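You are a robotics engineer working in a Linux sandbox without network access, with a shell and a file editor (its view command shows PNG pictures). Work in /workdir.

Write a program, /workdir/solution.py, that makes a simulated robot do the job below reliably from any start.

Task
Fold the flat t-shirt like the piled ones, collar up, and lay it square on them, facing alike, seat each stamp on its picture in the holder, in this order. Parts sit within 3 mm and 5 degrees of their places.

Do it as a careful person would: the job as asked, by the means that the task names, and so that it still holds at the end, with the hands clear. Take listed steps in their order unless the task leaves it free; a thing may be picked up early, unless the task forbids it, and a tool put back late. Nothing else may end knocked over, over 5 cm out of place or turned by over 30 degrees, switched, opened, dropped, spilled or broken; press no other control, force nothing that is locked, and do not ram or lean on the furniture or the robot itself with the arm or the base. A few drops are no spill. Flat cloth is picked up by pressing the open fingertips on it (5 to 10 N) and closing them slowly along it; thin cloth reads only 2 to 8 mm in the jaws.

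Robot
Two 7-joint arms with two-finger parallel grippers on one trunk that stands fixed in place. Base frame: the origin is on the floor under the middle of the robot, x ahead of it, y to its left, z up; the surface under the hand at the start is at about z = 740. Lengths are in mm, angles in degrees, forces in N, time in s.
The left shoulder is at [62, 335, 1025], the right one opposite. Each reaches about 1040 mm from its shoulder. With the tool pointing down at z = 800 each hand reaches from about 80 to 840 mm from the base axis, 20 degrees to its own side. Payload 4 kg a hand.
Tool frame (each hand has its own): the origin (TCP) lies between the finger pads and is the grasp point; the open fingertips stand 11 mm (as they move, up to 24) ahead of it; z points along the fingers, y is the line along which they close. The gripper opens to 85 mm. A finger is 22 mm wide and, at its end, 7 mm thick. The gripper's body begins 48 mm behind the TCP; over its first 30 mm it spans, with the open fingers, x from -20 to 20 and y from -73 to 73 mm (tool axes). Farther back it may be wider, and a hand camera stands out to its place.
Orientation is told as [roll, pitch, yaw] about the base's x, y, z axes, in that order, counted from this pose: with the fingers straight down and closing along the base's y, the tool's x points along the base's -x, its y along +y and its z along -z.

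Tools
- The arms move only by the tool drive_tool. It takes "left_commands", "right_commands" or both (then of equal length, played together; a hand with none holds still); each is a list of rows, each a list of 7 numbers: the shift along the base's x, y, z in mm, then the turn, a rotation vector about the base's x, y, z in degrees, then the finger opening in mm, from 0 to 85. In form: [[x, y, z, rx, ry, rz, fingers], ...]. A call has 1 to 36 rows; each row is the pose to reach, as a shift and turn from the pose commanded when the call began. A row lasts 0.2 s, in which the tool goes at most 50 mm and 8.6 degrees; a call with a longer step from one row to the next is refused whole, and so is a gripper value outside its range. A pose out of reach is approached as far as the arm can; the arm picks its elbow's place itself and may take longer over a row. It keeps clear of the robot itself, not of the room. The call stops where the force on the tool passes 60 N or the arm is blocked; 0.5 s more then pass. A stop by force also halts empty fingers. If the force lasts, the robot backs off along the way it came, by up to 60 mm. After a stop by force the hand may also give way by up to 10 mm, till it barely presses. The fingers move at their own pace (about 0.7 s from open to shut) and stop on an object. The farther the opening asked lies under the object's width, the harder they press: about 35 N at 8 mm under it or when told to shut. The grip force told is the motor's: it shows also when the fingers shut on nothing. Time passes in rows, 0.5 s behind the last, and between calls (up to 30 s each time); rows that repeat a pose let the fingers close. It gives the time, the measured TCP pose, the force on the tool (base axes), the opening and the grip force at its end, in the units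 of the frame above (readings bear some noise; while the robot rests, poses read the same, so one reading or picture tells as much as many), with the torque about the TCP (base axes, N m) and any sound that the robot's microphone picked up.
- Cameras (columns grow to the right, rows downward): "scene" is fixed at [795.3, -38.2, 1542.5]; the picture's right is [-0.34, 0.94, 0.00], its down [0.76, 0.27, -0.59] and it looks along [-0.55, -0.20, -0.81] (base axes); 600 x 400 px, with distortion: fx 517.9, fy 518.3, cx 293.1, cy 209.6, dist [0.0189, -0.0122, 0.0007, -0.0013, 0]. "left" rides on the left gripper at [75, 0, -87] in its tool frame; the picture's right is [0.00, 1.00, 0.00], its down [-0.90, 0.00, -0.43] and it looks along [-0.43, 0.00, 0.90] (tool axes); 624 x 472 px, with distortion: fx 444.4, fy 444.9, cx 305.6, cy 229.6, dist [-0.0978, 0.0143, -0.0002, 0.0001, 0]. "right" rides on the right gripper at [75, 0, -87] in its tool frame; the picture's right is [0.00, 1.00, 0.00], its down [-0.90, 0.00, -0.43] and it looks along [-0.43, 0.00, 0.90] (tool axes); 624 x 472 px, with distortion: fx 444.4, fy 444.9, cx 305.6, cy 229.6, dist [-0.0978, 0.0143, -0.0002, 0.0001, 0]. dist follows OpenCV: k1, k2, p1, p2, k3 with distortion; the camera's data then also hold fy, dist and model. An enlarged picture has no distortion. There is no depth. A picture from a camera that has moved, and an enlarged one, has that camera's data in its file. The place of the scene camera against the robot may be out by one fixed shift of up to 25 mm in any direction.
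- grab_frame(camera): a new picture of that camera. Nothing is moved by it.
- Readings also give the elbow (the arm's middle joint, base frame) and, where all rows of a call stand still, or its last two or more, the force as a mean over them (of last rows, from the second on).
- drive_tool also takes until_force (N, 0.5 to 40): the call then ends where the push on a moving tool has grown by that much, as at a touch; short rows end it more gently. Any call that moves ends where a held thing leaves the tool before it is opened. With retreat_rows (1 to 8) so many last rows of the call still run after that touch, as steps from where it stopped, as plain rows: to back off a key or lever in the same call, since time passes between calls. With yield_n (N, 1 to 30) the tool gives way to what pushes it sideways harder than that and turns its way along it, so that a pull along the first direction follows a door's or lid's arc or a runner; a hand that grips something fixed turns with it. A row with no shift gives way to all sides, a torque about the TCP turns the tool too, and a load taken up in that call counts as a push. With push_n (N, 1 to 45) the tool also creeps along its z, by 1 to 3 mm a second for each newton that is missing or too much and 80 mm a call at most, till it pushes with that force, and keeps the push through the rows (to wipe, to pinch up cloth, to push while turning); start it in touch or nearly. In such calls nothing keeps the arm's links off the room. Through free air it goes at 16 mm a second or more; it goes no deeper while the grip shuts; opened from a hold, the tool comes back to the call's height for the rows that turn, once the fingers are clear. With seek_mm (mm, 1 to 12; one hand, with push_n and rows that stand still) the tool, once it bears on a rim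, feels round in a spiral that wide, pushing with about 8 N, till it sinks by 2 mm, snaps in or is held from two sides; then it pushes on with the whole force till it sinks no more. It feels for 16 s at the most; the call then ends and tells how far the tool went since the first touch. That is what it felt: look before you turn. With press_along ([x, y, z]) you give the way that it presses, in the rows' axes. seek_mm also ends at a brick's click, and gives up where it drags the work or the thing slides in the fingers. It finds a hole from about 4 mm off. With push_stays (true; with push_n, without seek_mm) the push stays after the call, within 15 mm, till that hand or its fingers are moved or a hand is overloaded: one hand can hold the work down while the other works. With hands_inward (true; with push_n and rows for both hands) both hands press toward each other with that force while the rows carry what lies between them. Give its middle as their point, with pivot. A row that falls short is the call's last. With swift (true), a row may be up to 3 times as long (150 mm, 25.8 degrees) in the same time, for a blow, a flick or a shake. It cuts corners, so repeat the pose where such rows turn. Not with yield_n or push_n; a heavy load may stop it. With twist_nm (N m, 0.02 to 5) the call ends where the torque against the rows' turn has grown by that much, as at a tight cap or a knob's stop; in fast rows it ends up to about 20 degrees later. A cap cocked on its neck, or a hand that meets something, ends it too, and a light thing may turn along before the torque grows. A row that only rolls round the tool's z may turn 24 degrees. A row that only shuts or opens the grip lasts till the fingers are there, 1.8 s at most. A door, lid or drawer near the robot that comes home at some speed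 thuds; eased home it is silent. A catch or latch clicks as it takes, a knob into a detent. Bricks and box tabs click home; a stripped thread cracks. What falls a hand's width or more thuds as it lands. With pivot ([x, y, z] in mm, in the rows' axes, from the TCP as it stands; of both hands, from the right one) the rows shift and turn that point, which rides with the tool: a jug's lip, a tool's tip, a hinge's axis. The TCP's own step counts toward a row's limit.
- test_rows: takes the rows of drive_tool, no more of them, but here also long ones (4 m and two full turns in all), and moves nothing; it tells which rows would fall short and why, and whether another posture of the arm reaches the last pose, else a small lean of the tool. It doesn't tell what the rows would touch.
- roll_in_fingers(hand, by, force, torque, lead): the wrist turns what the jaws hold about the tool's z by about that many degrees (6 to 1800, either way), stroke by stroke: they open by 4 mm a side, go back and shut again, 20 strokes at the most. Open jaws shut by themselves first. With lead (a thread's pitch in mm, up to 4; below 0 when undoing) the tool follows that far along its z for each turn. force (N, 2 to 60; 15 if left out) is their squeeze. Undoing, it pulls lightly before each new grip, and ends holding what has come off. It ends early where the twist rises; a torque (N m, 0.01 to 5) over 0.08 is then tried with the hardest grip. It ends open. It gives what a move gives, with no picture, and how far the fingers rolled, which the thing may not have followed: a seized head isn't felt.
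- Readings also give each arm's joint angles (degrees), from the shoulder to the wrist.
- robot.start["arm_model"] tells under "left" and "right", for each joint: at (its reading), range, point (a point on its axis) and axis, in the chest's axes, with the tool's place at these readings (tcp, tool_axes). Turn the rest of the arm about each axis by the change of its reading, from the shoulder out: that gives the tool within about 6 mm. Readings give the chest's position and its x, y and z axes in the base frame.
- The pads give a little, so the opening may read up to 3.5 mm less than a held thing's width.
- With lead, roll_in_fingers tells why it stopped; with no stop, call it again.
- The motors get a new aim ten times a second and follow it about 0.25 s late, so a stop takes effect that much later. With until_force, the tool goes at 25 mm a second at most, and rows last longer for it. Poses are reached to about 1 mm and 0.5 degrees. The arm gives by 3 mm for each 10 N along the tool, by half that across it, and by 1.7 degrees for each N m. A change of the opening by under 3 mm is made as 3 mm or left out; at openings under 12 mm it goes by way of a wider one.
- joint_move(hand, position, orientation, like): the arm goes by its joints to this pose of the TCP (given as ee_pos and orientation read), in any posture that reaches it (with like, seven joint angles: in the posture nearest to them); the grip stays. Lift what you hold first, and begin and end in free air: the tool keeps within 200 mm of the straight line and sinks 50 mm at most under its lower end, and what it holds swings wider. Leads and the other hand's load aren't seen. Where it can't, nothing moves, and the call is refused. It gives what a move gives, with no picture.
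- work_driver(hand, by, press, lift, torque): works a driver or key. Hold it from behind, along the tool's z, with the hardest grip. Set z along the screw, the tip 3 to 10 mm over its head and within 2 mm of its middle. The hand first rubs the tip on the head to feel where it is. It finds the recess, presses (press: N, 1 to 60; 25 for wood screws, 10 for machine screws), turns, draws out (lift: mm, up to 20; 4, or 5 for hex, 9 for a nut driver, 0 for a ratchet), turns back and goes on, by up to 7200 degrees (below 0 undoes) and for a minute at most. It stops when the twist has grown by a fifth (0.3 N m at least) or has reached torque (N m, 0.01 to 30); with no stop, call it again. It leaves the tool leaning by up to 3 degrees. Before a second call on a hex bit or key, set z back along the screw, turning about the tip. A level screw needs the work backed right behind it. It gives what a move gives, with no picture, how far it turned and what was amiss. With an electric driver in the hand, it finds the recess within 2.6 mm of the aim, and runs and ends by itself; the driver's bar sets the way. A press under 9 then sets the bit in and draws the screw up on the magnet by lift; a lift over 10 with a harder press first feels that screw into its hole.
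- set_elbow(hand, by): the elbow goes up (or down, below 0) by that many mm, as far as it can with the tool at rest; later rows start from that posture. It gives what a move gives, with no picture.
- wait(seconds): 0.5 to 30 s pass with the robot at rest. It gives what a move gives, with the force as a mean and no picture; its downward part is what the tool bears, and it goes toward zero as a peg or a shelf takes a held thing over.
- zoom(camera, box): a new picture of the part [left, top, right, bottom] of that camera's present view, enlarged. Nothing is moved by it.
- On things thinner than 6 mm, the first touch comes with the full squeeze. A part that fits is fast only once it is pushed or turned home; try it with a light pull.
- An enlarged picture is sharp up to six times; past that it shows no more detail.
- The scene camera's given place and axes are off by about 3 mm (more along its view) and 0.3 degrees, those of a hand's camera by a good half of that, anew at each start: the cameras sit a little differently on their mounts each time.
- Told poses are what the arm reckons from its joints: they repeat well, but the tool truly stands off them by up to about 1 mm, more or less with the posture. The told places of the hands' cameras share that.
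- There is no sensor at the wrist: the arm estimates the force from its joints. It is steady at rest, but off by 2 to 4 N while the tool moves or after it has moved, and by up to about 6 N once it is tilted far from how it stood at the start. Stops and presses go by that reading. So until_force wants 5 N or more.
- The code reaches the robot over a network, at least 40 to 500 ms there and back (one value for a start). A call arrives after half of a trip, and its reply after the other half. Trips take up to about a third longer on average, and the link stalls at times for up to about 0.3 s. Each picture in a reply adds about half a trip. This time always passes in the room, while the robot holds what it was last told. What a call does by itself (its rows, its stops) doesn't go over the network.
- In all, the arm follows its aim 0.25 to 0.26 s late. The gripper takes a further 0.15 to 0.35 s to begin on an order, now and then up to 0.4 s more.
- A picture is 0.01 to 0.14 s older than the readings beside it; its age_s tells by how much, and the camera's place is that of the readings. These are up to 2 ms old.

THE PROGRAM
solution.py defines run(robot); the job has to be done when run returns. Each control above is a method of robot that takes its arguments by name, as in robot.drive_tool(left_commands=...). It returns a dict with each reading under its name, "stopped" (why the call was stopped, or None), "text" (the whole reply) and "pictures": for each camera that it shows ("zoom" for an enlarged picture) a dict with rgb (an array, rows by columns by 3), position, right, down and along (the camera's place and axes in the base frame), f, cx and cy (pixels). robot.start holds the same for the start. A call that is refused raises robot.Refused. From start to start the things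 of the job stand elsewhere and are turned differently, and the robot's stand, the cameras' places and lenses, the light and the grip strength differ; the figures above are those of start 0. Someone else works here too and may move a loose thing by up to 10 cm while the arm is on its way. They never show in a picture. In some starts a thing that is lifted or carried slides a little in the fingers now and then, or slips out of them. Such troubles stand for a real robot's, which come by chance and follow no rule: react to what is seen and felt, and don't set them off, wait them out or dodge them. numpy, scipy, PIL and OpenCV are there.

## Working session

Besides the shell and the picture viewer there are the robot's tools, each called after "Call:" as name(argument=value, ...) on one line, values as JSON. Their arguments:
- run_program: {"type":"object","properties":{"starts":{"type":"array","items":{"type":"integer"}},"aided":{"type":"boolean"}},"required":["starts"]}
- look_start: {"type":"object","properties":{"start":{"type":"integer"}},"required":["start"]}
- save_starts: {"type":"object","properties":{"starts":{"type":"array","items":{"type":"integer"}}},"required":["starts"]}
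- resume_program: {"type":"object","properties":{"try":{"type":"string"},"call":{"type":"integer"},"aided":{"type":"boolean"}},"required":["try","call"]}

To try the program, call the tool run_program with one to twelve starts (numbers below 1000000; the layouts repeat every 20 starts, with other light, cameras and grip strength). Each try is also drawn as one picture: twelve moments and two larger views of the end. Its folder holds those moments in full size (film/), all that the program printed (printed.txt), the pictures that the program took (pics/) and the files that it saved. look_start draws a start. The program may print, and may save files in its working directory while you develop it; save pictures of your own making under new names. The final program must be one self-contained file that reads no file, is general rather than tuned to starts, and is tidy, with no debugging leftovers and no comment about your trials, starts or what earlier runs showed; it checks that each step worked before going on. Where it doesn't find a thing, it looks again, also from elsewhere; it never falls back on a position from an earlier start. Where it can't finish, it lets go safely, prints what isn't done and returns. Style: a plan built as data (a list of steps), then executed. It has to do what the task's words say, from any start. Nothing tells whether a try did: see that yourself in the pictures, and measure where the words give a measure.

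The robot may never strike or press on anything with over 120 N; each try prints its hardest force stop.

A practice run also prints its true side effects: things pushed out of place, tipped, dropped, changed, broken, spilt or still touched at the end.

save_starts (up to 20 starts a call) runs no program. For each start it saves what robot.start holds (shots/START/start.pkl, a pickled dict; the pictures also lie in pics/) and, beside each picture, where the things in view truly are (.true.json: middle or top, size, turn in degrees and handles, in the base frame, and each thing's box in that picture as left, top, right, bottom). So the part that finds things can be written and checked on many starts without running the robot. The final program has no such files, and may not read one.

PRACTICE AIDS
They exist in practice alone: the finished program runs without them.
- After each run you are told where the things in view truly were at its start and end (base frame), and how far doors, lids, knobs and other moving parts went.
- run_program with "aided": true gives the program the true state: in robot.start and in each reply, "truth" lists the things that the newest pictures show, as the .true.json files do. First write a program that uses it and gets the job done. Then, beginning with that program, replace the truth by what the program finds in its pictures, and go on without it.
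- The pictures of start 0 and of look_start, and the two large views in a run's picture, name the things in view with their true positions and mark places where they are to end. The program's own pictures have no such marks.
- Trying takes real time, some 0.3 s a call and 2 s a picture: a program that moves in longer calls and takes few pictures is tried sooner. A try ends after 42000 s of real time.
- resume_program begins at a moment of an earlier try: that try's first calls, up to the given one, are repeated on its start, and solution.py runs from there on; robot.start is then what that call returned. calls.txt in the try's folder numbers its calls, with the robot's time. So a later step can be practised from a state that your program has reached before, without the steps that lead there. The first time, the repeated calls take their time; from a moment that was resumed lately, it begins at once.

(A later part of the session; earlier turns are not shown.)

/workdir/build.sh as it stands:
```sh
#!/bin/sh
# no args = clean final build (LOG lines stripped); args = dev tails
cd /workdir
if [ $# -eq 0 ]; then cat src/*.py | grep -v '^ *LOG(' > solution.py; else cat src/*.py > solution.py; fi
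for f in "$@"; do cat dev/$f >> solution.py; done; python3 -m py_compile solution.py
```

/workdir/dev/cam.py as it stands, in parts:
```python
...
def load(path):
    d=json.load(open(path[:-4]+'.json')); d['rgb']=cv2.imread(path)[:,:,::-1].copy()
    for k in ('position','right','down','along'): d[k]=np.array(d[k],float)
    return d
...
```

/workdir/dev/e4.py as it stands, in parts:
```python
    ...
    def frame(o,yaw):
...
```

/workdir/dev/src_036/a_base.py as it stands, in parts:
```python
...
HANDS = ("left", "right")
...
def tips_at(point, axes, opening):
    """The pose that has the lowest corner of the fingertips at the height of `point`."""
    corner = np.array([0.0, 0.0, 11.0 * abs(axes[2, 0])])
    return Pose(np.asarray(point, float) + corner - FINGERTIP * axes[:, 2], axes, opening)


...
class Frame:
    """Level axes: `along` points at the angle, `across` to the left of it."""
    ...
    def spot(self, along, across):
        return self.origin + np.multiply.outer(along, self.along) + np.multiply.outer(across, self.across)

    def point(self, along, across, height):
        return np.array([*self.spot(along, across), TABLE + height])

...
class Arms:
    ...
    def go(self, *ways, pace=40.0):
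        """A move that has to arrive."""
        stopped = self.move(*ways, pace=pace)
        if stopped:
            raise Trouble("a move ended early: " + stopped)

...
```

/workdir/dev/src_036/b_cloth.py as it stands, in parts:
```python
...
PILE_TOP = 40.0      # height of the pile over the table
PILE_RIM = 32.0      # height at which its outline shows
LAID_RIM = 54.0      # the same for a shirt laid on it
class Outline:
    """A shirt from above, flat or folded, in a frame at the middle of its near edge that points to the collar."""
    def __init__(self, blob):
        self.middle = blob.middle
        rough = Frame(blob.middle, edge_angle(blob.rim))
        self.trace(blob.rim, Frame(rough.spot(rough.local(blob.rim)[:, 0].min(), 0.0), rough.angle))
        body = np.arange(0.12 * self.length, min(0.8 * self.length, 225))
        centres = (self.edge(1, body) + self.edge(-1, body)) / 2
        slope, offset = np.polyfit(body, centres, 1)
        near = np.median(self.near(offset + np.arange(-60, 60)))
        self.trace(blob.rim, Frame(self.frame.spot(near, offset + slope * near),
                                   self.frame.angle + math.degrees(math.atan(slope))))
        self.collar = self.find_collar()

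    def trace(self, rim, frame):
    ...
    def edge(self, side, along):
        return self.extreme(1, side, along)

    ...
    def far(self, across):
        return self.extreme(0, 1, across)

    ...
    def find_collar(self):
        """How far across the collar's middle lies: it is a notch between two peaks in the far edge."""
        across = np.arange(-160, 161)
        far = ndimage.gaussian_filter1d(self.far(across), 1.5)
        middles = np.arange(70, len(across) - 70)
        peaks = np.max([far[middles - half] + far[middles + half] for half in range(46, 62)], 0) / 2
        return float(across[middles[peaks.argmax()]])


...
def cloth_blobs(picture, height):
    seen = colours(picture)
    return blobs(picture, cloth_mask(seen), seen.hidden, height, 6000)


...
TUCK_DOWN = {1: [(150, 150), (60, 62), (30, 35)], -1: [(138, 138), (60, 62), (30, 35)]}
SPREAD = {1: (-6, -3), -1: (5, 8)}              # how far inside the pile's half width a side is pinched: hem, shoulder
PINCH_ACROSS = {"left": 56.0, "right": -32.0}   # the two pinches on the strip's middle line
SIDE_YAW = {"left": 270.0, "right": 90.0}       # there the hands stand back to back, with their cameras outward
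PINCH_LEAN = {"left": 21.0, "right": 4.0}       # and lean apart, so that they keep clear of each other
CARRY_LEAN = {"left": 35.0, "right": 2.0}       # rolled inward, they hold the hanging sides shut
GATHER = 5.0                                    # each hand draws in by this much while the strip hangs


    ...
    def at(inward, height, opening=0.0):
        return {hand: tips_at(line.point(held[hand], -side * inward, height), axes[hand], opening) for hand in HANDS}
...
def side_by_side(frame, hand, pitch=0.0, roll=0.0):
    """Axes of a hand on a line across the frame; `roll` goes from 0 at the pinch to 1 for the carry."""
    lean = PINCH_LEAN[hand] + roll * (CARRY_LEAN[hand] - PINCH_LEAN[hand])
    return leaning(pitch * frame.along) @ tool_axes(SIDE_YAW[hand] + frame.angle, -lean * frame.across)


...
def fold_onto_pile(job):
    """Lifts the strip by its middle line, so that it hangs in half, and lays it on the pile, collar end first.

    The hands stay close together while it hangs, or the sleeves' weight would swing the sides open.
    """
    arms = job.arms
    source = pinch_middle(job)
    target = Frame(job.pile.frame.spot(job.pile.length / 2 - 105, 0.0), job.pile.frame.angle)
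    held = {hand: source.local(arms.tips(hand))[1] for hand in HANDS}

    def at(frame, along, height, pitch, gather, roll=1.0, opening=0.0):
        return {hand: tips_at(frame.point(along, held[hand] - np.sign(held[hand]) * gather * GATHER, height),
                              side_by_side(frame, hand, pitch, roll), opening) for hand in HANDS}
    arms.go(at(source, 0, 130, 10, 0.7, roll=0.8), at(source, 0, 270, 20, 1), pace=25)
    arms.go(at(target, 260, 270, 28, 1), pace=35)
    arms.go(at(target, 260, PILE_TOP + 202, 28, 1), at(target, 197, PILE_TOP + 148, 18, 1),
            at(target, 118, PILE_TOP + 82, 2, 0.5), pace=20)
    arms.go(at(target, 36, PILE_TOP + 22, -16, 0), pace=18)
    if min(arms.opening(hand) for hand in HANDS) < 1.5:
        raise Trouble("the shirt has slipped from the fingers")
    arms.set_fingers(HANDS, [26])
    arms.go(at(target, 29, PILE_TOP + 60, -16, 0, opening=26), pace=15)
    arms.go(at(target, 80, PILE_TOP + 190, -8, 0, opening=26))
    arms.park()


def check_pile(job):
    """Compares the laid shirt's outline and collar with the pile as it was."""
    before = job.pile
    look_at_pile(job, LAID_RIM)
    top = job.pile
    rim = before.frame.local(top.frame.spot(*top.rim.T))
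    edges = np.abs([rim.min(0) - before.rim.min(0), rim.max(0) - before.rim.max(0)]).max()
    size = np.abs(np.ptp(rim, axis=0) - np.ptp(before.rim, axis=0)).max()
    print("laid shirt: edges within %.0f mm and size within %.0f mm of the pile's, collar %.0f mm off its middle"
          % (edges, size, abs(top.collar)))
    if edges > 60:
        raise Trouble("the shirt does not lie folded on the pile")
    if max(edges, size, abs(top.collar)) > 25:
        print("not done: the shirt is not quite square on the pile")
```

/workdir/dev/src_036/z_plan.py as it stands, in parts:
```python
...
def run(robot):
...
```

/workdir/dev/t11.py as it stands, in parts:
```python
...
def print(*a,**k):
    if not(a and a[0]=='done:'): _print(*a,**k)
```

```bash
cd /workdir && cat src/c_stamps.py
```

```text
# ---------------------------------------------------------------- seeing stamps

STAMP_SIDE, STAMP_TOP = 45.0, 19.0   # side of a stamp's pictured top, and its height over the table
LABEL_SIDE, LABEL_TOP = 40.0, 7.5    # the same for the picture on a pocket's floor
SEATED_TOP = LABEL_TOP + STAMP_TOP
HOLDER_TOP, HOLDER_SIDES, POCKET_PITCH = 15.0, (68.0, 192.0), 62.0
PATCH = np.stack(np.meshgrid(*[np.linspace(-0.41, 0.41, 75)] * 2, indexing="ij"), -1)
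FIT_RANGE = np.array([8.0, 8.0, 45.0, 20.0, 45.0, 45.0])
TILT_COST = 0.015
SURE = 0.65                          # a drawing is recognised from this likeness on


class Face(namedtuple("Face", "x y height angle pitch roll", defaults=[0.0, 0.0])):
    """Where a square picture lies: its middle, the way its top points, and its tilts."""

    @property
    def spot(self):
        return np.array([self.x, self.y])

    @property
    def place(self):
        return np.array([self.x, self.y, TABLE + self.height])

    @property
    def axes(self):
        return Rotation.from_euler("ZYX", self[3:], degrees=True).as_matrix()

    @property
    def tilt(self):
        return math.hypot(self.pitch, self.roll)

    def points(self, offsets):
        return self.place + np.asarray(offsets) @ self.axes[:, :2].T

    def seen_at(self, height, picture):
        """The level face at a known height on the same line of sight."""
        x, y = back_project(picture, project(picture, self.place), height)[0]
        return Face(x, y, height, self.angle)

    def settled(self, height, picture):
        """The level face at a known height if this one lies about so, or else itself."""
        return self.seen_at(height, picture) if self.tilt < 3.5 and abs(self.height - height) < 9 else self

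    def twin(self, picture):
        """The face that is tilted the other way to the line of sight, and so looks nearly the same."""
        sight = picture["position"] - self.place
        axes = (np.eye(3) - 2 * np.outer(sight, sight) / (sight @ sight)) @ self.axes * [1, 1, -1]
        return Face(*self[:3], *Rotation.from_matrix(axes).as_euler("ZYX", degrees=True))


def ink(picture, place, blur=0.7):
    """How much darker than its ground each pixel is, for fine lines as far off as `place`."""
    scale = picture["f"] / max((place - picture["position"]) @ picture["along"], 80.0)
    grey = cv2.GaussianBlur(picture["rgb"][..., :2].mean(-1).astype(np.float32), (0, 0), 0.6) + 4
    brush = cv2.getStructuringElement(cv2.MORPH_ELLIPSE, (2 * round(2.5 * scale) + 1,) * 2)
    return cv2.GaussianBlur(1 - grey / cv2.morphologyEx(grey, cv2.MORPH_CLOSE, brush), (0, 0), blur * scale)


def standard(values):
    values = values - values.mean()
    return (values / max(np.linalg.norm(values), 1e-9)).ravel()


def likeness(patch, drawing):
    """The correlation of their fine detail, which tells a written word from a mere edge."""
    patch, drawing = (standard(layer - cv2.GaussianBlur(layer, (0, 0), 4)) for layer in (patch, drawing))
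    return patch @ drawing


def agrees(face, other, distance, angle):
    return np.linalg.norm(face.place - other.place) < distance and abs(wrapped(face.angle - other.angle)) < angle


def search(picture, layer, drawing, side, near, reach, turn):
    """A few different faces, within about `reach` and `turn` of the face `near`, that look most like a drawing."""
    size = 37
    pitch = np.ptp(PATCH) * side / (size - 1)
    template = cv2.resize(drawing, (size, size), interpolation=cv2.INTER_AREA)
    half = round(reach / pitch) + size
    steps = np.arange(-half, half + 1) * pitch
    field = sample(picture, layer, near.points(np.stack(np.meshgrid(steps, steps, indexing="ij"), -1)))
    field += np.random.default_rng(0).normal(0, 0.1 * template.std(), field.shape).astype(np.float32)
    found, best = [], []
    for angle in np.arange(-turn, turn + 1, 6.0):
        turned = cv2.warpAffine(field, cv2.getRotationMatrix2D((half, half), -angle, 1), field.shape,
                                borderMode=cv2.BORDER_REFLECT)
        _, score, _, (column, row) = cv2.minMaxLoc(cv2.matchTemplate(turned, template, cv2.TM_CCOEFF_NORMED))
        face = near._replace(angle=near.angle + angle)
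        x, y, _ = face.points((np.array([row, column]) + size // 2 - half) * pitch)
        found.append((score, face._replace(x=x, y=y)))
    for _, face in sorted(found, reverse=True):
        if not any(agrees(face, other, 15, 15) for other in best):
            best.append(face)
    return best[:6]


def refine(picture, layer, drawing, side, rough):
    """The face, near the face `rough`, on which the layer shows a drawing best."""
    u, v = PATCH[..., 0], PATCH[..., 1]
    shadings = [np.ones_like(drawing)] + [drawing * shade for shade in (1, u, v, u * u, u * v, v * v)]
    basis = np.linalg.qr(np.stack([shading.ravel() for shading in shadings], 1))[0]

    def face(figures):
        """The figures shift the face across the line of sight and along it, turn it and tilt it."""
        x, y, nearer, *turns = (figures - 1) * FIT_RANGE
        place = rough.place + [x, y, 0]
        sight = picture["position"] - place
        return Face(*(place + sight / sight[2] * nearer - [0, 0, TABLE]), *np.add(rough[3:], turns))

    def misfit(figures):
        """What the drawing, however it is shaded, leaves unexplained; a tilt has to earn its place."""
        seen = standard(sample(picture, layer, face(figures).points(PATCH * side)))
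        tilts = np.array(face(figures)[4:])
        return np.concatenate([seen - basis @ (basis.T @ seen), TILT_COST * tilts / math.hypot(1, *tilts / 8)])
    return face(optimize.least_squares(misfit, np.ones(6), diff_step=5e-3, bounds=(0, 2), max_nfev=30).x)


def locate(picture, drawing, side, near, reach, turn, blind=False):
    """Finds a drawing on a square of the given side, apart from the `blind` pixels; None if it is not there.

    It is sought in a blurred picture, which forgives a tilt, and then fitted in the sharp one.
    """
    sharp, soft = (np.where(blind, 0, ink(picture, near.place, blur)) for blur in (0.7, 1.4))
    sketch = cv2.GaussianBlur(drawing, (0, 0), 2.4, borderType=cv2.BORDER_CONSTANT)

    def score(face):
        return likeness(sample(picture, sharp, face.points(PATCH * side)), drawing)
    for rough in search(picture, soft, sketch, side, near, reach, turn):
        face = refine(picture, sharp, drawing, side, refine(picture, soft, sketch, side, rough))
        LOG("score %.2f" % score(face), quiet=True)
        if face.height > 0 and score(face) > SURE:
            twin = face.twin(picture)
            if face.tilt > 10 and twin.tilt < 60:
                return max(face, refine(picture, sharp, drawing, side, twin), key=score)
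            return face
    return None


def blue_mask(picture):
    """The pixels that are much bluer than the grey ones."""
    red, _, blue = (cv2.GaussianBlur(picture["rgb"].astype(np.float32), (0, 0), 0.8) + 4).transpose(2, 0, 1)
    ratio = blue / red
    grey = ratio[(ratio > 0.6) & (ratio < 1.25)]
    return ndimage.binary_opening(ratio > max(1.12, 1.42 * np.median(grey) if grey.size else 0), iterations=1)


def stance(tilt):
    """The height of the middle of a stamp's upper face, when it rests on the table with this tilt."""
    return np.dot(heading(tilt), [STAMP_TOP, STAMP_SIDE / 2])


def rubber_face(picture):
    """The red rubber of a stamp that lies upside down or stands on its edge; None if there is none."""
    seen = colours(picture)
    red = (seen.yellow < -0.8) & (seen.yellow + seen.warm < 0.6) & (seen.warm > 1.0)
    for blob in blobs(picture, red, seen.hidden, STAMP_TOP, 40):
        spot, sides, angle = cv2.minAreaRect(blob.rim.astype(np.float32))
        LOG("rubber", np.round(spot), np.round(sides), round(angle))
        if not blob.cut and 30 < max(sides) < 60:
            tilt = math.degrees(math.acos(min(min(sides) / max(sides) / 0.93, 1.0)))
            face = Face(*spot, STAMP_TOP, angle + 90 * (sides[0] < sides[1]))
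            return face.seen_at(stance(tilt), picture)._replace(roll=tilt)
    return None


class Pocket:
    """A pocket of the holder, with the drawing on its floor and what is known of its stamp."""

    def __init__(self, label, drawing):
        self.label, self.drawing = label, drawing
        self.stamp = None     # the face of it that was last seen
        self.upright = True   # whether that is its drawing, and not its rubber
        self.filled = False


def find_holder(job, offset=(15, 25)):
    """The holder's frame, which points across it and away from the robot, with a picture from `offset` beside it."""
    arms = job.arms
    spots = [job.pile.frame.spot(job.pile.length + 90, 0.0), (600, -300), (760, -300), (620, -80), (380, -120)]
    for spot in spots:
        for _ in range(3):
            eye = np.clip(np.add(spot, offset), [480, -360], [800, 0])
            arms.move({"right": camera_on(eye - [60, 25], eye, 280)})
            picture = arms.picture("right")
            found = blobs(picture, blue_mask(picture), colours(picture).hidden, HOLDER_TOP, 1500)
            if not found:
                break
            spot, sides, angle = cv2.minAreaRect(found[0].rim.astype(np.float32))
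            fits = np.abs(np.subtract(sorted(sides), HOLDER_SIDES)).max() < 12
            if fits and not found[0].cut and np.linalg.norm(spot - eye) < np.linalg.norm(offset) + 50:
                return Frame(spot, wrapped(angle + 90 * (sides[0] > sides[1]), 180)), picture
    raise Trouble("the holder is not to be seen")


def read_holder(job):
    """Takes the drawing on the floor of each pocket from an enlarged picture."""
    for offset in ((15, 25), (45, 10), (-5, 45), (45, 50)):
        frame, picture = find_holder(job, offset)
        picture = job.arms.zoom(picture, "right", [frame.point(along, across, HOLDER_TOP)
                                                   for along in (-45, 45) for across in (-108, 108)])
        blue = blue_mask(picture)
        holes = ndimage.binary_opening(ndimage.binary_fill_holes(blue) & ~blue, iterations=5)
        spots = sorted((blob.middle for blob in blobs(picture, holes, np.zeros_like(blue), LABEL_TOP, 900)),
                       key=lambda spot: frame.local(spot)[1])
        if len(spots) == 3:
            scale = np.linalg.norm(spots[2] - spots[0]) / (2 * POCKET_PITCH)
            labels = [Face(*spot, LABEL_TOP, bearing(spots[2] - spots[0]) - 90) for spot in spots]
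            layer = ink(picture, labels[1].place)
            job.pockets = [Pocket(label, sample(picture, layer, label.points(PATCH * LABEL_SIDE * scale)))
                           for label in labels]
            return
    raise Trouble("the holder's pictures cannot be read")


def place_holder(job, pocket, label):
    """Notes where one pocket's picture lies, and with it the others and the stamps seated on them."""
    for index, other in enumerate(job.pockets):
        x, y, _ = label.points([0, (index - job.pockets.index(pocket)) * POCKET_PITCH])
        other.label = Face(x, y, LABEL_TOP, label.angle)
        if other.filled:
            other.stamp = other.label._replace(height=SEATED_TOP)


def follow_holder(job):
    frame, _ = find_holder(job)
    place_holder(job, job.pockets[1], Face(*frame.origin, LABEL_TOP, frame.angle))


def find_stamps(job, lost=None):
    """Looks over the table till it has seen every stamp, or only the stamp of the pocket `lost`."""
    arms = job.arms
    missing = [pocket for pocket in job.pockets if pocket is lost or not pocket.filled]
    beside = job.pile.frame.spot(job.pile.length / 2 + 20, 185.0)
    for shift in ((0, 0), (200, 0), (200, -130), (-80, 30), (0, 170), (220, 170), (0, -130), (300, -60)):
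        eye = np.clip(beside + shift + [60, 0], [440, -320], [800, 20])
        arms.move({"right": camera_on(eye - [80, 0], eye, 380)})
        picture = arms.picture("right")
        middle, cloth = Face(*(eye - [80, 0]), STAMP_TOP, 0.0), cloth_pixels(picture)
        for pocket in list(missing):
            face = locate(picture, pocket.drawing, STAMP_SIDE, middle, 260, 180, cloth | label_pixels(picture, pocket))
            if face:
                pocket.stamp, pocket.upright = face.settled(STAMP_TOP, picture), True
                missing.remove(pocket)
        if lost in missing and (rubber := rubber_face(picture)):
            lost.stamp, lost.upright = rubber, False
            return
        if not missing or (lost and lost not in missing):
            return
    raise Trouble("a stamp is not to be seen")


def label_pixels(picture, pocket):
    """The pixels of a pocket's own picture, which must not be taken for its stamp."""
    pixels = np.zeros(picture["rgb"].shape[:2], np.uint8)
    corners = pocket.label.points(np.array([(1, 1), (1, -1), (-1, -1), (-1, 1)]) * LABEL_SIDE / 2)
    outline = project(picture, corners)
    if outline.min() > -1000:
        cv2.fillConvexPoly(pixels, outline.round().astype(np.int32), 1)
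    seen = colours(picture)
    return (pixels > 0) & (pixels.any() and np.median(seen.warm[pixels > 0]) < 0.08)


def cloth_pixels(picture):
    return ndimage.binary_opening(ndimage.binary_closing(cloth_mask(colours(picture)), iterations=3), iterations=8)


# ---------------------------------------------------------------- handling stamps

STAMP_OPENING = 57.0   # of the fingers round a stamp
STAMP_GRIP = 36.0      # opening asked to hold one
STAMP_REACH = 22.0     # at a stamp's width the fingertips stand this far ahead of the TCP
GRIP_DEPTH = 12.0      # they reach this far down its sides
LOOK_RISE = 55.0       # height of the fingertips over a face that is measured
CARRY_GAP = 13.0       # a stamp that slips this high over things hardly falls, yet leaves the fingers and drags nothing
TURNED_OVER = Face(570.0, -80.0, 0.0, -90.0, 0.0, 60.0)   # here the arm has room to end a quarter turn
SHOULDER = np.array([62.0, -335.0])
WRIST = 310.0          # the wrist lies this far behind the TCP
WRIST_ROOM = 280.0     # nearer to the shoulder than this, it makes the elbow swing out to the wall
WRIST_REACH = 715.0    # and it gets no farther than this
NEAR_WALL = 76.0       # this far to the right of the pile's middle, an upright hand comes close to the wall
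MOST_TURN = 34.0       # the wrist follows a stamp that is turned this far to the left


def over_face(face, rise, opening=STAMP_OPENING):
    """The right hand's pose with its fingertips `rise` over a face, closing from its top to its bottom."""
    axes = face.axes @ tool_axes(270)
    return {"right": Pose(face.place + [0, 0, rise] - STAMP_REACH * axes[:, 2], axes, opening)}


def room(job, spots, height=0.0, but=None):
    """How far each spot is from the pile, the holder and the stamps, as far as they stand over `height`."""
    pile, label = job.pile, job.pockets[1].label
    boxes = [(Frame(pile.middle, pile.frame.angle), (pile.length, pile.width(40, 170)), 2 * PILE_TOP),
             (Frame(label.spot, label.angle), HOLDER_SIDES, HOLDER_TOP)]
    boxes += [(Frame(pocket.stamp.spot, pocket.stamp.angle), (STAMP_SIDE, STAMP_SIDE), pocket.stamp.height)
              for pocket in job.pockets if pocket is not but]
    return np.min([np.linalg.norm(np.maximum(np.abs(frame.local(spots)) - np.divide(sides, 2), 0), axis=-1)
                   + (np.inf if top <= height else 0.0) for frame, sides, top in boxes], axis=0)


def free_way(job, pocket, start, end):
    """Four spots of a short way that keeps a pocket's stamp off the other things, on which it could tumble."""
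    lanes = job.pockets[1].label.y + np.arange(130, 400, 20)
    ways = np.array([[start, (start[0] + leave, lane), (end[0] + arrive, lane), end]
                     for lane in lanes for leave in (0, 40, 80) for arrive in (-80, -40, 0, 40)])
    crowding = np.maximum(70 - room(job, np.linspace(ways[:, :-1], ways[:, 1:], 25), but=pocket), 0) / 10
    lengths = np.linalg.norm(np.diff(ways, axis=1), axis=2)
    return ways[((1 + (crowding ** 2).mean(0)) * lengths).sum(1).argmin()]


def carry_height(job, pocket, way):
    """The height over the table at which the foot of a pocket's stamp clears everything on a way."""
    spots = np.linspace(way[:-1], way[1:], 25)
    return CARRY_GAP + next(height for height in np.arange(HOLDER_TOP, 200)
                            if room(job, spots, height, pocket).min() > 34)


def wall_roll(job, *faces):
    """The roll that keeps the hand off the wall at these faces."""
    return -12 if min(face.y for face in faces) < job.pile.middle[1] - NEAR_WALL else 0


def best_grasp(job, pocket):
    """The stamp's face, turned by quarters and rolled about the closing line as the arm and the fingers need it."""
    stamp = pocket.stamp
    angle = (stamp.angle - MOST_TURN) % 90 + MOST_TURN - 90

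    def cost(grasp):
        pose = over_face(grasp, 0)["right"]
        wrist = np.linalg.norm((pose.place - WRIST * pose.axes[:, 2])[:2] - SHOULDER)
        fingers = grasp.points([(side * (STAMP_OPENING / 2 + 4), edge) for side in (-1, 1) for edge in (-11, 0, 11)])
        gap = room(job, fingers, grasp.height - GRIP_DEPTH + 3, pocket).min()
        slope = abs(stamp.axes[:2, 2] @ heading(grasp.angle))
        left_over = min(abs(wrapped(stamp.angle - grasp.angle + end)) for end in (0, -90)) * pocket.upright
        return (30 * max(7 - gap, 0) + 3 * max(WRIST_ROOM - wrist, wrist - WRIST_REACH, 0) + 400 * slope ** 2
                + abs(grasp.roll - wished) + left_over / 3 + abs(grasp.angle - angle) / 9)
    if pocket.upright:
        rolls, wished = range(-24, 25, 6), wall_roll(job, stamp, pocket.label)
    else:
        rolls, wished = range(-30, 1, 6), TURNED_OVER.roll - 90
    return min((Face(*stamp[:3], angle + turn, 0.0, roll) for turn in (0, -90) for roll in rolls), key=cost)


def hover(arms, face):
    """Comes to the place from which faces are measured, on a way above all that lies on the table."""
    pose, goal = arms.pose("right"), over_face(face, LOOK_RISE)["right"]
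    if np.linalg.norm(pose.place[:2] - face.spot) > 70 or abs(wrapped(attitude(pose.axes)[0] - 270 - face.angle)) > 30:
        level = max(TABLE + 150, goal.place[2])
        arms.go({"right": Pose(np.array([*pose.place[:2], max(level, pose.place[2])]), pose.axes, STAMP_OPENING)},
                {"right": goal._replace(place=np.array([*goal.place[:2], level]))}, {"right": goal})
    else:
        arms.go({"right": goal}, pace=25)


def measure(arms, drawing, side, face, view, height):
    """A face measured from over the face `view`, or None; it is set level at `height` if it shows about so.

    Stamps and pockets are all measured from the same place of the camera, so that its errors cancel.
    """
    hover(arms, view)
    picture = arms.picture("right")
    seen = locate(picture, drawing, side, face, 20, 24, cloth_pixels(picture))
    LOG("measure", seen and np.round(seen, 1))
    return seen and seen.settled(height, picture)


def measure_pocket(job, pocket):
    for _ in range(5):
        before = pocket.label
        view = before._replace(roll=wall_roll(job, before))
        label = measure(job.arms, pocket.drawing, LABEL_SIDE, before, view, LABEL_TOP)
        if label is None or label.height != LABEL_TOP:
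            follow_holder(job)
            continue
        place_holder(job, pocket, label)
        if agrees(label, before, 6, 5):
            return
    raise Trouble("the pocket's picture is not to be seen")


def measure_rubber(arms, face):
    """A stamp's rubber, or None; it is sought from two sides, since it may stand on its edge."""
    arms.rise()
    for shift in (-70, 70):
        eye = np.clip(face.spot + [shift, 0], [440, -340], [800, 20])
        arms.move({"right": camera_on((face.spot + eye) / 2, eye, 300)})
        if rubber := rubber_face(arms.picture("right")):
            return rubber
    return None


def measure_stamp(job, pocket):
    for _ in range(7):
        before = pocket.stamp
        if pocket.upright:
            height = STAMP_TOP if room(job, before.spot, but=pocket) > 0 else SEATED_TOP
            stamp = measure(job.arms, pocket.drawing, STAMP_SIDE, before, best_grasp(job, pocket), height)
        else:
            stamp = measure_rubber(job.arms, before)
        if stamp is None:
            find_stamps(job, pocket)
            if pocket.stamp.tilt > 20 and agrees(pocket.stamp, before, 6, 5):
                return   # it leans away from the close view, so two views from above have to do
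        else:
            pocket.stamp = stamp
            if agrees(stamp, before, 6, 5 if pocket.upright else 360):
                return
    raise Trouble("the stamp is not to be seen from close by")


def is_seated(pocket):
    """Whether the stamp lies level on its pocket's floor, in its place and turned like the picture there."""
    return pocket.stamp.tilt == 0 and agrees(pocket.stamp, pocket.label._replace(height=SEATED_TOP), 7.0, 4.5)


def is_handy(job, pocket):
    """Whether the stamp lies flat on the table so that the hand can take it as it has to be seated."""
    grasp, stamp = best_grasp(job, pocket), pocket.stamp
    return (pocket.upright and stamp.height == STAMP_TOP and grasp.roll == wall_roll(job, pocket.label)
            and abs(wrapped(grasp.angle - stamp.angle)) < 1 and abs(stamp.angle) < 60)


def holds_stamp(arms):
    return arms.asked["right"] == STAMP_GRIP and abs(arms.opening("right") - STAMP_SIDE) < 4


def grip_stamp(arms, grasp):
    arms.go(over_face(grasp, 18), pace=20)
    corner = 2.5 if grasp.roll else 0.0   # a rolled fingertip reaches lower with its corner
    if arms.move(over_face(grasp, corner - GRIP_DEPTH), pace=10, until_force=8):
        arms.go({"right": arms.shifted("right", [0, 0, 3])})
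        if arms.tips("right")[2] > grasp.place[2] - 4:
            raise Trouble("the fingers met something beside the stamp")
    arms.set_fingers(["right"], [STAMP_GRIP])
    if not holds_stamp(arms):
        raise Trouble("the fingers missed the stamp")


def shift_stamp(job, pocket, grasp):
    """Lowers the held stamp on a free spot; an upright one turned toward its pocket's way, any other rolled over."""
    arms, stamp = job.arms, pocket.stamp
    tips, angle = arms.tips("right"), stamp.angle - grasp.angle
    end = min((0, -90), key=lambda end: abs(wrapped(angle + end)))
    goal = Face(*tips[:2], 0.0, end, 0.0, grasp.roll) if pocket.upright else TURNED_OVER
    spots = job.pile.middle + np.mgrid[0:281:20, 180:361:20].reshape(2, -1).T
    under_hand = spots - 60 * over_face(goal, 0)["right"].axes[:2, 2]
    spots = spots[(spots[:, 0] > 380) & (room(job, [spots, under_hand], but=pocket).min(0) > 60)]
    way = free_way(job, pocket, tips[:2], spots[np.linalg.norm(spots - goal.spot, axis=1).argmin()])
    under_tips = STAMP_SIDE / 2 if stamp.tilt or not pocket.upright else STAMP_TOP - GRIP_DEPTH + 3
    level = max(carry_height(job, pocket, way) + under_tips, tips[2] - TABLE + 8)
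    turns = [attitude(arms.pose("right").axes)[0] - 270] * 2 + [goal.angle] * 2
    faces = [Face(*spot, level, turn, 0.0, roll)
             for spot, turn, roll in zip(way, turns, np.linspace(grasp.roll, goal.roll, 4))]
    if not arms.move(*(over_face(face, 0, STAMP_GRIP) for face in faces), pace=25):
        arms.move(over_face(faces[-1], 4 - level, STAMP_GRIP), pace=5, until_force=8)
    pocket.stamp = Face(*arms.tips("right")[:2], STAMP_TOP, wrapped(angle + goal.angle))


def release_stamp(job, pocket, grasp):
    """Sets down a stamp that is still held, and raises the open hand."""
    arms = job.arms
    if holds_stamp(arms):
        shift_stamp(job, pocket, grasp)
    arms.set_fingers(["right"], [STAMP_OPENING])
    arms.move({"right": arms.shifted("right", [0, 0, 45])}, pace=20)
    if not pocket.upright:
        arms.rise()
        arms.unwind("right")


def rigid(place, axes):
    return np.vstack([np.column_stack([axes, place]), [0, 0, 0, 1]])


class Hold:
    """How a stamp sits in the right hand's fingers."""

    def __init__(self, arms, drawing, stamp):
        """Takes the first view of it, while it still stands on the table and the fingers have centred it."""
        self.arms, self.slid, self.first = arms, 0.0, arms.picture("right")
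        seen = locate(self.first, drawing, STAMP_SIDE, stamp, 8, 6)
        if seen is None:
            raise Trouble("another thing is in the fingers")
        closing = heading(stamp.angle)
        self.top = Face(*(stamp.spot + (seen.spot - stamp.spot) @ closing * closing), STAMP_TOP, stamp.angle)
        self.in_tool = np.linalg.inv(self.tool()) @ rigid(self.top.place, self.top.axes)

    def tool(self):
        return rigid(*self.arms.pose("right")[:2])

    def views(self, picture, slides):
        """What a picture shows at the stamp's top, had it slid down by these lengths."""
        layer = ink({**self.first, "rgb": picture["rgb"]}, self.top.place)
        points = self.top.points(PATCH * STAMP_SIDE)
        return np.array([standard(sample(self.first, layer, points - [0, 0, slide])) for slide in slides])

    def look(self):
        """Measures how far the stamp has slid down between the fingers, and gives the picture."""
        picture = self.arms.picture("right")
        slides = np.arange(-2, GRIP_DEPTH, 0.2)
        scores = self.views(picture, slides) @ self.views(self.first, [0.0])[0]
        LOG("hold %.1f %.2f" % (slides[scores.argmax()], scores.max()))
        if scores.max() < 0.7 or not holds_stamp(self.arms):
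            raise Trouble("the stamp has slipped")
        self.slid = slides[scores.argmax()]
        return picture

    def putting(self, face, foot):
        """The hand's pose that holds the stamp level over a face, with its foot at a height over the table."""
        goal = rigid(face._replace(height=foot + STAMP_TOP + self.slid).place, face.axes) @ np.linalg.inv(self.in_tool)
        return {"right": Pose(goal[:3, 3], goal[:3, :3], STAMP_GRIP)}

    def foot(self):
        return (self.tool() @ self.in_tool)[2, 3] - self.slid - STAMP_TOP - TABLE


def holder_in_place(picture, label):
    """Whether the rim beside a pocket, which a held stamp leaves in view, is where it was measured."""
    blue = blue_mask(picture).astype(np.float32)
    rim = label._replace(height=HOLDER_TOP)
    inside = sample(picture, blue, rim.points([(along, 29) for along in (-30, -15, 0, 15, 30)]))
    outside = sample(picture, blue, rim.points([(-39, 29), (39, 29)]))
    return inside.min() > 0.5 > outside.max()


def carry_stamp(job, pocket, hold):
    """Carries the stamp low, round the other things to the holder's left end, and along it to just over its pocket."""
    arms, stamp, label = job.arms, pocket.stamp, pocket.label
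    entry = Face(*label.points([0, (3 - job.pockets.index(pocket)) * POCKET_PITCH + 5])[:2], 0.0, label.angle)
    way = free_way(job, pocket, stamp.spot, entry.spot)
    foot = carry_height(job, pocket, way)
    LOG("way", np.round(way).tolist(), foot)
    arms.go(*(hold.putting(Face(*spot, 0.0, angle), foot)
              for spot, angle in zip(way, [stamp.angle] * 2 + [label.angle] * 2)), pace=25)
    hold.look()
    foot = carry_height(job, pocket, [entry.spot, label.spot])
    arms.go(hold.putting(entry, foot), hold.putting(label, foot), pace=12)
    if not holder_in_place(hold.look(), label):
        raise Trouble("the holder has moved")
    arms.go(hold.putting(label, HOLDER_TOP + 4), pace=10)


def insert_stamp(job, pocket, hold):
    arms = job.arms
    stop = arms.move(hold.putting(pocket.label, LABEL_TOP - 3), pace=3, until_force=8)
    LOG("insert", round(hold.foot(), 1), (stop or "")[:60])
    if hold.foot() > LABEL_TOP + 2.5:
        arms.set_fingers(["right"], [STAMP_GRIP] * 3, push_n=10, seek_mm=4, press_along=[0, 0, -1])
        LOG("seek", round(hold.foot(), 1), arms.readings["text"][:300])
    if hold.foot() > LABEL_TOP + 3:
        raise Trouble("the stamp does not go into its pocket")
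    arms.go({"right": arms.shifted("right", [0, 0, 2 if stop else 4])})
    arms.set_fingers(["right"], [STAMP_OPENING])
    pocket.stamp, pocket.filled = pocket.label._replace(height=SEATED_TOP), True


def seat_stamp(job, index):
    """Takes a stamp to its pocket, or first to a better spot, and looks anew each time till it is seen to sit there."""
    pocket = job.pockets[index]
    for _ in range(12):
        measure_stamp(job, pocket)
        if pocket.filled and not is_seated(pocket):
            follow_holder(job)
            measure_stamp(job, pocket)
            pocket.filled = is_seated(pocket)
        if pocket.filled:
            return
        if is_handy(job, pocket):
            measure_pocket(job, pocket)
            measure_stamp(job, pocket)
        grasp = best_grasp(job, pocket)
        LOG("grasp", np.round(grasp), is_handy(job, pocket))
        try:
            grip_stamp(job.arms, grasp)
            if is_handy(job, pocket):
                hold = Hold(job.arms, pocket.drawing, pocket.stamp)
                carry_stamp(job, pocket, hold)
                insert_stamp(job, pocket, hold)
        except Trouble as trouble:
            print("trying again:", trouble)
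        release_stamp(job, pocket, grasp)
    raise Trouble("the stamp could not be seated")


def check_holder(job):
    """Sees that every stamp still sits in its pocket, and seats any again that does not."""
    for index in reversed(range(len(job.pockets))):
        seat_stamp(job, index)
```

```bash
cd /workdir && ls dev/src_036 && diff -r src dev/src_036 && echo same && cat > dev/pl.py <<'EOF'
"""usage: pl.py run... : collar peak spacing of laid shirts, piles"""
import sys,glob; sys.path.insert(0,'dev')
from cam import load
LOG=lambda *a,**k:None
exec(open('src/a_base.py').read()+open('src/b_cloth.py').read())
def pile(p,h):
    b=[b for b in cloth_blobs(p,h) if not b.cut and b.area>25000 and np.ptp(b.rim,axis=0).max()<340]
    return Outline(b[0]) if b else None
def spacing(o):
    across=np.arange(-160,161); far=ndimage.gaussian_filter1d(o.far(across),1.5)
    middles=np.arange(70,len(across)-70); halves=np.arange(25,66)
    P=np.array([far[middles-h]+far[middles+h] for h in halves])/2
    i,j=np.unravel_index(P.argmax(),P.shape)
    return 2*halves[i],across[middles[j]],P.max()-far[middles[j]]
for r in sys.argv[1:]:
  for d in sorted(glob.glob(f'runs/{r}_*'),key=lambda d:int(d.split('start')[1])):
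    ps=[p for p in map(load,sorted(glob.glob(d+'/pics/*_right.png'))) if abs(p['position'][2]-1170)<15]
    B=pile(ps[-2],PILE_RIM); T=pile(ps[-1],LAID_RIM)
    if B and T: print(d,'pile %d %d %.0f'%spacing(B),'| laid %d %d %.0f'%spacing(T))
EOF
python3 dev/pl.py 034 036 037 038
```

```text
a_base.py
b_cloth.py
c_stamps.py
z_plan.py
same
runs/034_start252 pile 92 5 12 | laid 104 -2 11
runs/034_start253 pile 92 5 11 | laid 106 -5 14
runs/034_start254 pile 92 3 14 | laid 104 -9 13
runs/034_start255 pile 92 7 13 | laid 108 -20 10
runs/034_start256 pile 92 4 11 | laid 106 -10 10
runs/034_start257 pile 94 5 13 | laid 104 7 12
runs/034_start258 pile 92 5 13 | laid 114 -4 13
runs/034_start259 pile 96 4 12 | laid 104 -5 14
runs/034_start261 pile 92 4 13 | laid 102 -4 12
runs/034_start262 pile 94 4 13 | laid 102 -22 11
runs/034_start263 pile 94 5 11 | laid 106 0 13
runs/034_start265 pile 92 5 14 | laid 110 2 15
runs/036_start266 pile 92 4 12 | laid 88 -1 13
runs/036_start267 pile 92 4 11 | laid 98 -4 14
runs/036_start268 pile 94 4 12 | laid 58 19 14
runs/036_start269 pile 94 5 11 | laid 104 2 12
runs/036_start270 pile 94 4 13 | laid 104 16 12
runs/036_start271 pile 92 7 12 | laid 70 13 7
runs/036_start272 pile 94 5 13 | laid 104 -9 14
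runs/036_start275 pile 92 7 11 | laid 104 -5 12
runs/036_start277 pile 94 4 11 | laid 84 -2 15
runs/036_start280 pile 92 6 14 | laid 102 2 13
runs/036_start283 pile 92 5 13 | laid 90 1 18
runs/036_start284 pile 92 5 13 | laid 98 2 14
runs/037_start12 pile 94 5 12 | laid 104 -3 12
runs/037_start255 pile 92 7 14 | laid 112 3 14
runs/037_start256 pile 94 5 12 | laid 102 2 12
runs/037_start257 pile 94 5 13 | laid 102 -6 13
runs/037_start262 pile 92 5 14 | laid 104 0 14
runs/037_start267 pile 92 4 12 | laid 104 -2 12
runs/037_start268 pile 94 5 13 | laid 102 1 10
runs/037_start270 pile 92 4 13 | laid 106 10 13
runs/037_start271 pile 92 7 12 | laid 102 9 12
runs/037_start275 pile 94 7 11 | laid 102 4 12
runs/037_start277 pile 94 4 11 | laid 102 8 12
runs/037_start284 pile 92 4 13 | laid 100 -5 11
runs/038_start12 pile 92 6 12 | laid 106 -2 11
runs/038_start203 pile 92 5 12 | laid 106 -5 12
runs/038_start255 pile 94 7 14 | laid 106 -1 13
runs/038_start256 pile 94 4 12 | laid 102 -8 13
runs/038_start257 pile 94 4 12 | laid 102 -6 13
runs/038_start262 pile 92 4 13 | laid 102 6 13
runs/038_start267 pile 92 4 12 | laid 96 -9 13
runs/038_start268 pile 92 5 12 | laid 106 11 12
runs/038_start270 pile 94 4 13 | laid 106 -7 11
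runs/038_start271 pile 92 7 12 | laid 108 -7 10
runs/038_start275 pile 94 7 10 | laid 104 -7 12
runs/038_start277 pile 94 4 11 | laid 104 4 12
```

```bash
cd /workdir && python3 - <<'EOF'
p='src/b_cloth.py'; s=open(p).read()
def rep(a,b):
    global s
    assert s.count(a)==1,a
    s=s.replace(a,b)
rep('''SPREAD = {1: (-6, -3), -1: (5, 8)}              # how far inside the pile's half width a side is pinched: hem, shoulder
PINCH_ACROSS = {"left": 56.0, "right": -32.0}   # the two pinches on the strip's middle line
''','''SPREAD = {1: (-4, -1), -1: (7, 10)}             # how far inside the pile's half width a side is pinched: hem, shoulder
PINCH_ACROSS = {"left": 38.0, "right": -34.0}   # the two pinches on the strip's middle line
''')
rep('''PINCH_LEAN = {"left": 21.0, "right": 4.0}       # and lean apart, so that they keep clear of each other
CARRY_LEAN = {"left": 35.0, "right": 2.0}       # rolled inward, they hold the hanging sides shut
GATHER = 5.0                                    # each hand draws in by this much while the strip hangs
''','''PINCH_LEAN = {"left": 29.0, "right": 1.0}       # and lean apart, so that they keep clear of each other
CARRY_LEAN = {"left": 32.0, "right": 3.0}       # a little more for the carry; much more would pleat the hanging cloth
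''')
rep('''    target = Frame(job.pile.frame.spot(job.pile.length / 2 - 105, 0.0), job.pile.frame.angle)''',
    '''    target = Frame(job.pile.frame.spot(job.pile.length / 2 - 105, 3.0), job.pile.frame.angle)''')
rep('''    def at(frame, along, height, pitch, gather, roll=1.0, opening=0.0):
        return {hand: tips_at(frame.point(along, held[hand] - np.sign(held[hand]) * gather * GATHER, height),
                              side_by_side(frame, hand, pitch, roll), opening) for hand in HANDS}
    arms.go(at(source, 0, 130, 10, 0.7, roll=0.8), at(source, 0, 270, 20, 1), pace=25)
    arms.go(at(target, 260, 270, 28, 1), pace=35)
    arms.go(at(target, 260, PILE_TOP + 202, 28, 1), at(target, 197, PILE_TOP + 148, 18, 1),
            at(target, 118, PILE_TOP + 82, 2, 0.5), pace=20)
    arms.go(at(target, 36, PILE_TOP + 22, -16, 0), pace=18)
''','''    def at(frame, along, height, pitch, roll=1.0, opening=0.0):
        return {hand: tips_at(frame.point(along, held[hand], height), side_by_side(frame, hand, pitch, roll), opening)
                for hand in HANDS}
    arms.go(at(source, 0, 130, 10, roll=0.8), at(source, 0, 270, 20), pace=25)
    arms.go(at(target, 260, 270, 28), pace=35)
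    arms.go(at(target, 260, PILE_TOP + 202, 28), at(target, 197, PILE_TOP + 148, 18),
            at(target, 118, PILE_TOP + 82, 2), pace=20)
    arms.go(at(target, 36, PILE_TOP + 22, -16), pace=18)
''')
rep('''    arms.go(at(target, 29, PILE_TOP + 60, -16, 0, opening=26), pace=15)
    arms.go(at(target, 80, PILE_TOP + 190, -8, 0, opening=26))
''','''    arms.go(at(target, 29, PILE_TOP + 60, -16, opening=26), pace=15)
    arms.go(at(target, 80, PILE_TOP + 190, -8, opening=26))
''')
rep('''        self.collar = self.find_collar()
''','''        self.collar, self.collar_width = self.find_collar()
''')
rep('''        """How far across the collar's middle lies: it is a notch between two peaks in the far edge."""
        across = np.arange(-160, 161)
        far = ndimage.gaussian_filter1d(self.far(across), 1.5)
        middles = np.arange(70, len(across) - 70)
        peaks = np.max([far[middles - half] + far[middles + half] for half in range(46, 62)], 0) / 2
        return float(across[middles[peaks.argmax()]])
''','''        """How far across the collar's middle lies, and its width: it is a notch between two peaks in the far edge."""
        across = np.arange(-160, 161)
        far = ndimage.gaussian_filter1d(self.far(across), 1.5)
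        middles, halves = np.meshgrid(np.arange(70, len(across) - 70), np.arange(30, 62))
        best = (far[middles - halves] + far[middles + halves]).argmax()
        return float(across[middles.flat[best]]), 2.0 * halves.flat[best]
''')
rep('''        print("not done: the shirt is not quite square on the pile")''','''        print("not done: the shirt is not quite square on the pile")
    if top.collar_width < before.collar_width - 8:
        print("not done: the shirt is not smooth, a pleat narrows its collar")''')
open(p,'w').write(s)
EOF
cat > dev/cc.py <<'EOF'
"""old against new collar finder on all flat shirts and strips"""
import sys,glob; sys.path.insert(0,'dev')
from cam import load
LOG=lambda *a,**k:None
exec(open('src/a_base.py').read()+open('src/b_cloth.py').read())
def old(self):
    across = np.arange(-160, 161)
    far = ndimage.gaussian_filter1d(self.far(across), 1.5)
    middles = np.arange(70, len(across) - 70)
    peaks = np.max([far[middles - half] + far[middles + half] for half in range(46, 62)], 0) / 2
    return float(across[middles[peaks.argmax()]])
n=0;W=[]
for r in sys.argv[1:]:
  for f in sorted(glob.glob(f'runs/{r}_*/pics/*_left.png')):
        p=load(f)
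        if abs(p['position'][2]-1310)>15: continue
        b=[b for b in cloth_blobs(p,5.) if not b.cut and b.area>45000 and np.ptp(b.rim[:,0])>300]
        if b:
            o=Outline(b[0]); n+=1; W.append(o.collar_width)
            if abs(old(o)-o.collar)>1.5: print(f,old(o),o.collar,o.collar_width)
print(n,np.percentile(W,[0,5,50,95,100]))
EOF
python3 dev/cc.py 029 034 035 036 037 038
```

```text
runs/035_start254/pics/051_left.png -7.0 -12.0 78.0
213 [ 78.  98. 106. 108. 108.]
```

```bash
cd /workdir && ./build.sh && awk 'length>120{print FILENAME": "FNR}' solution.py; grep -n "LOG\|GATHER" solution.py; python3 -m pyflakes solution.py 2>&1 | head; cp solution.py dev/clean_039.txt; wc -l solution.py
```

```text
python3.13: No module named pyflakes
1206 solution.py
```

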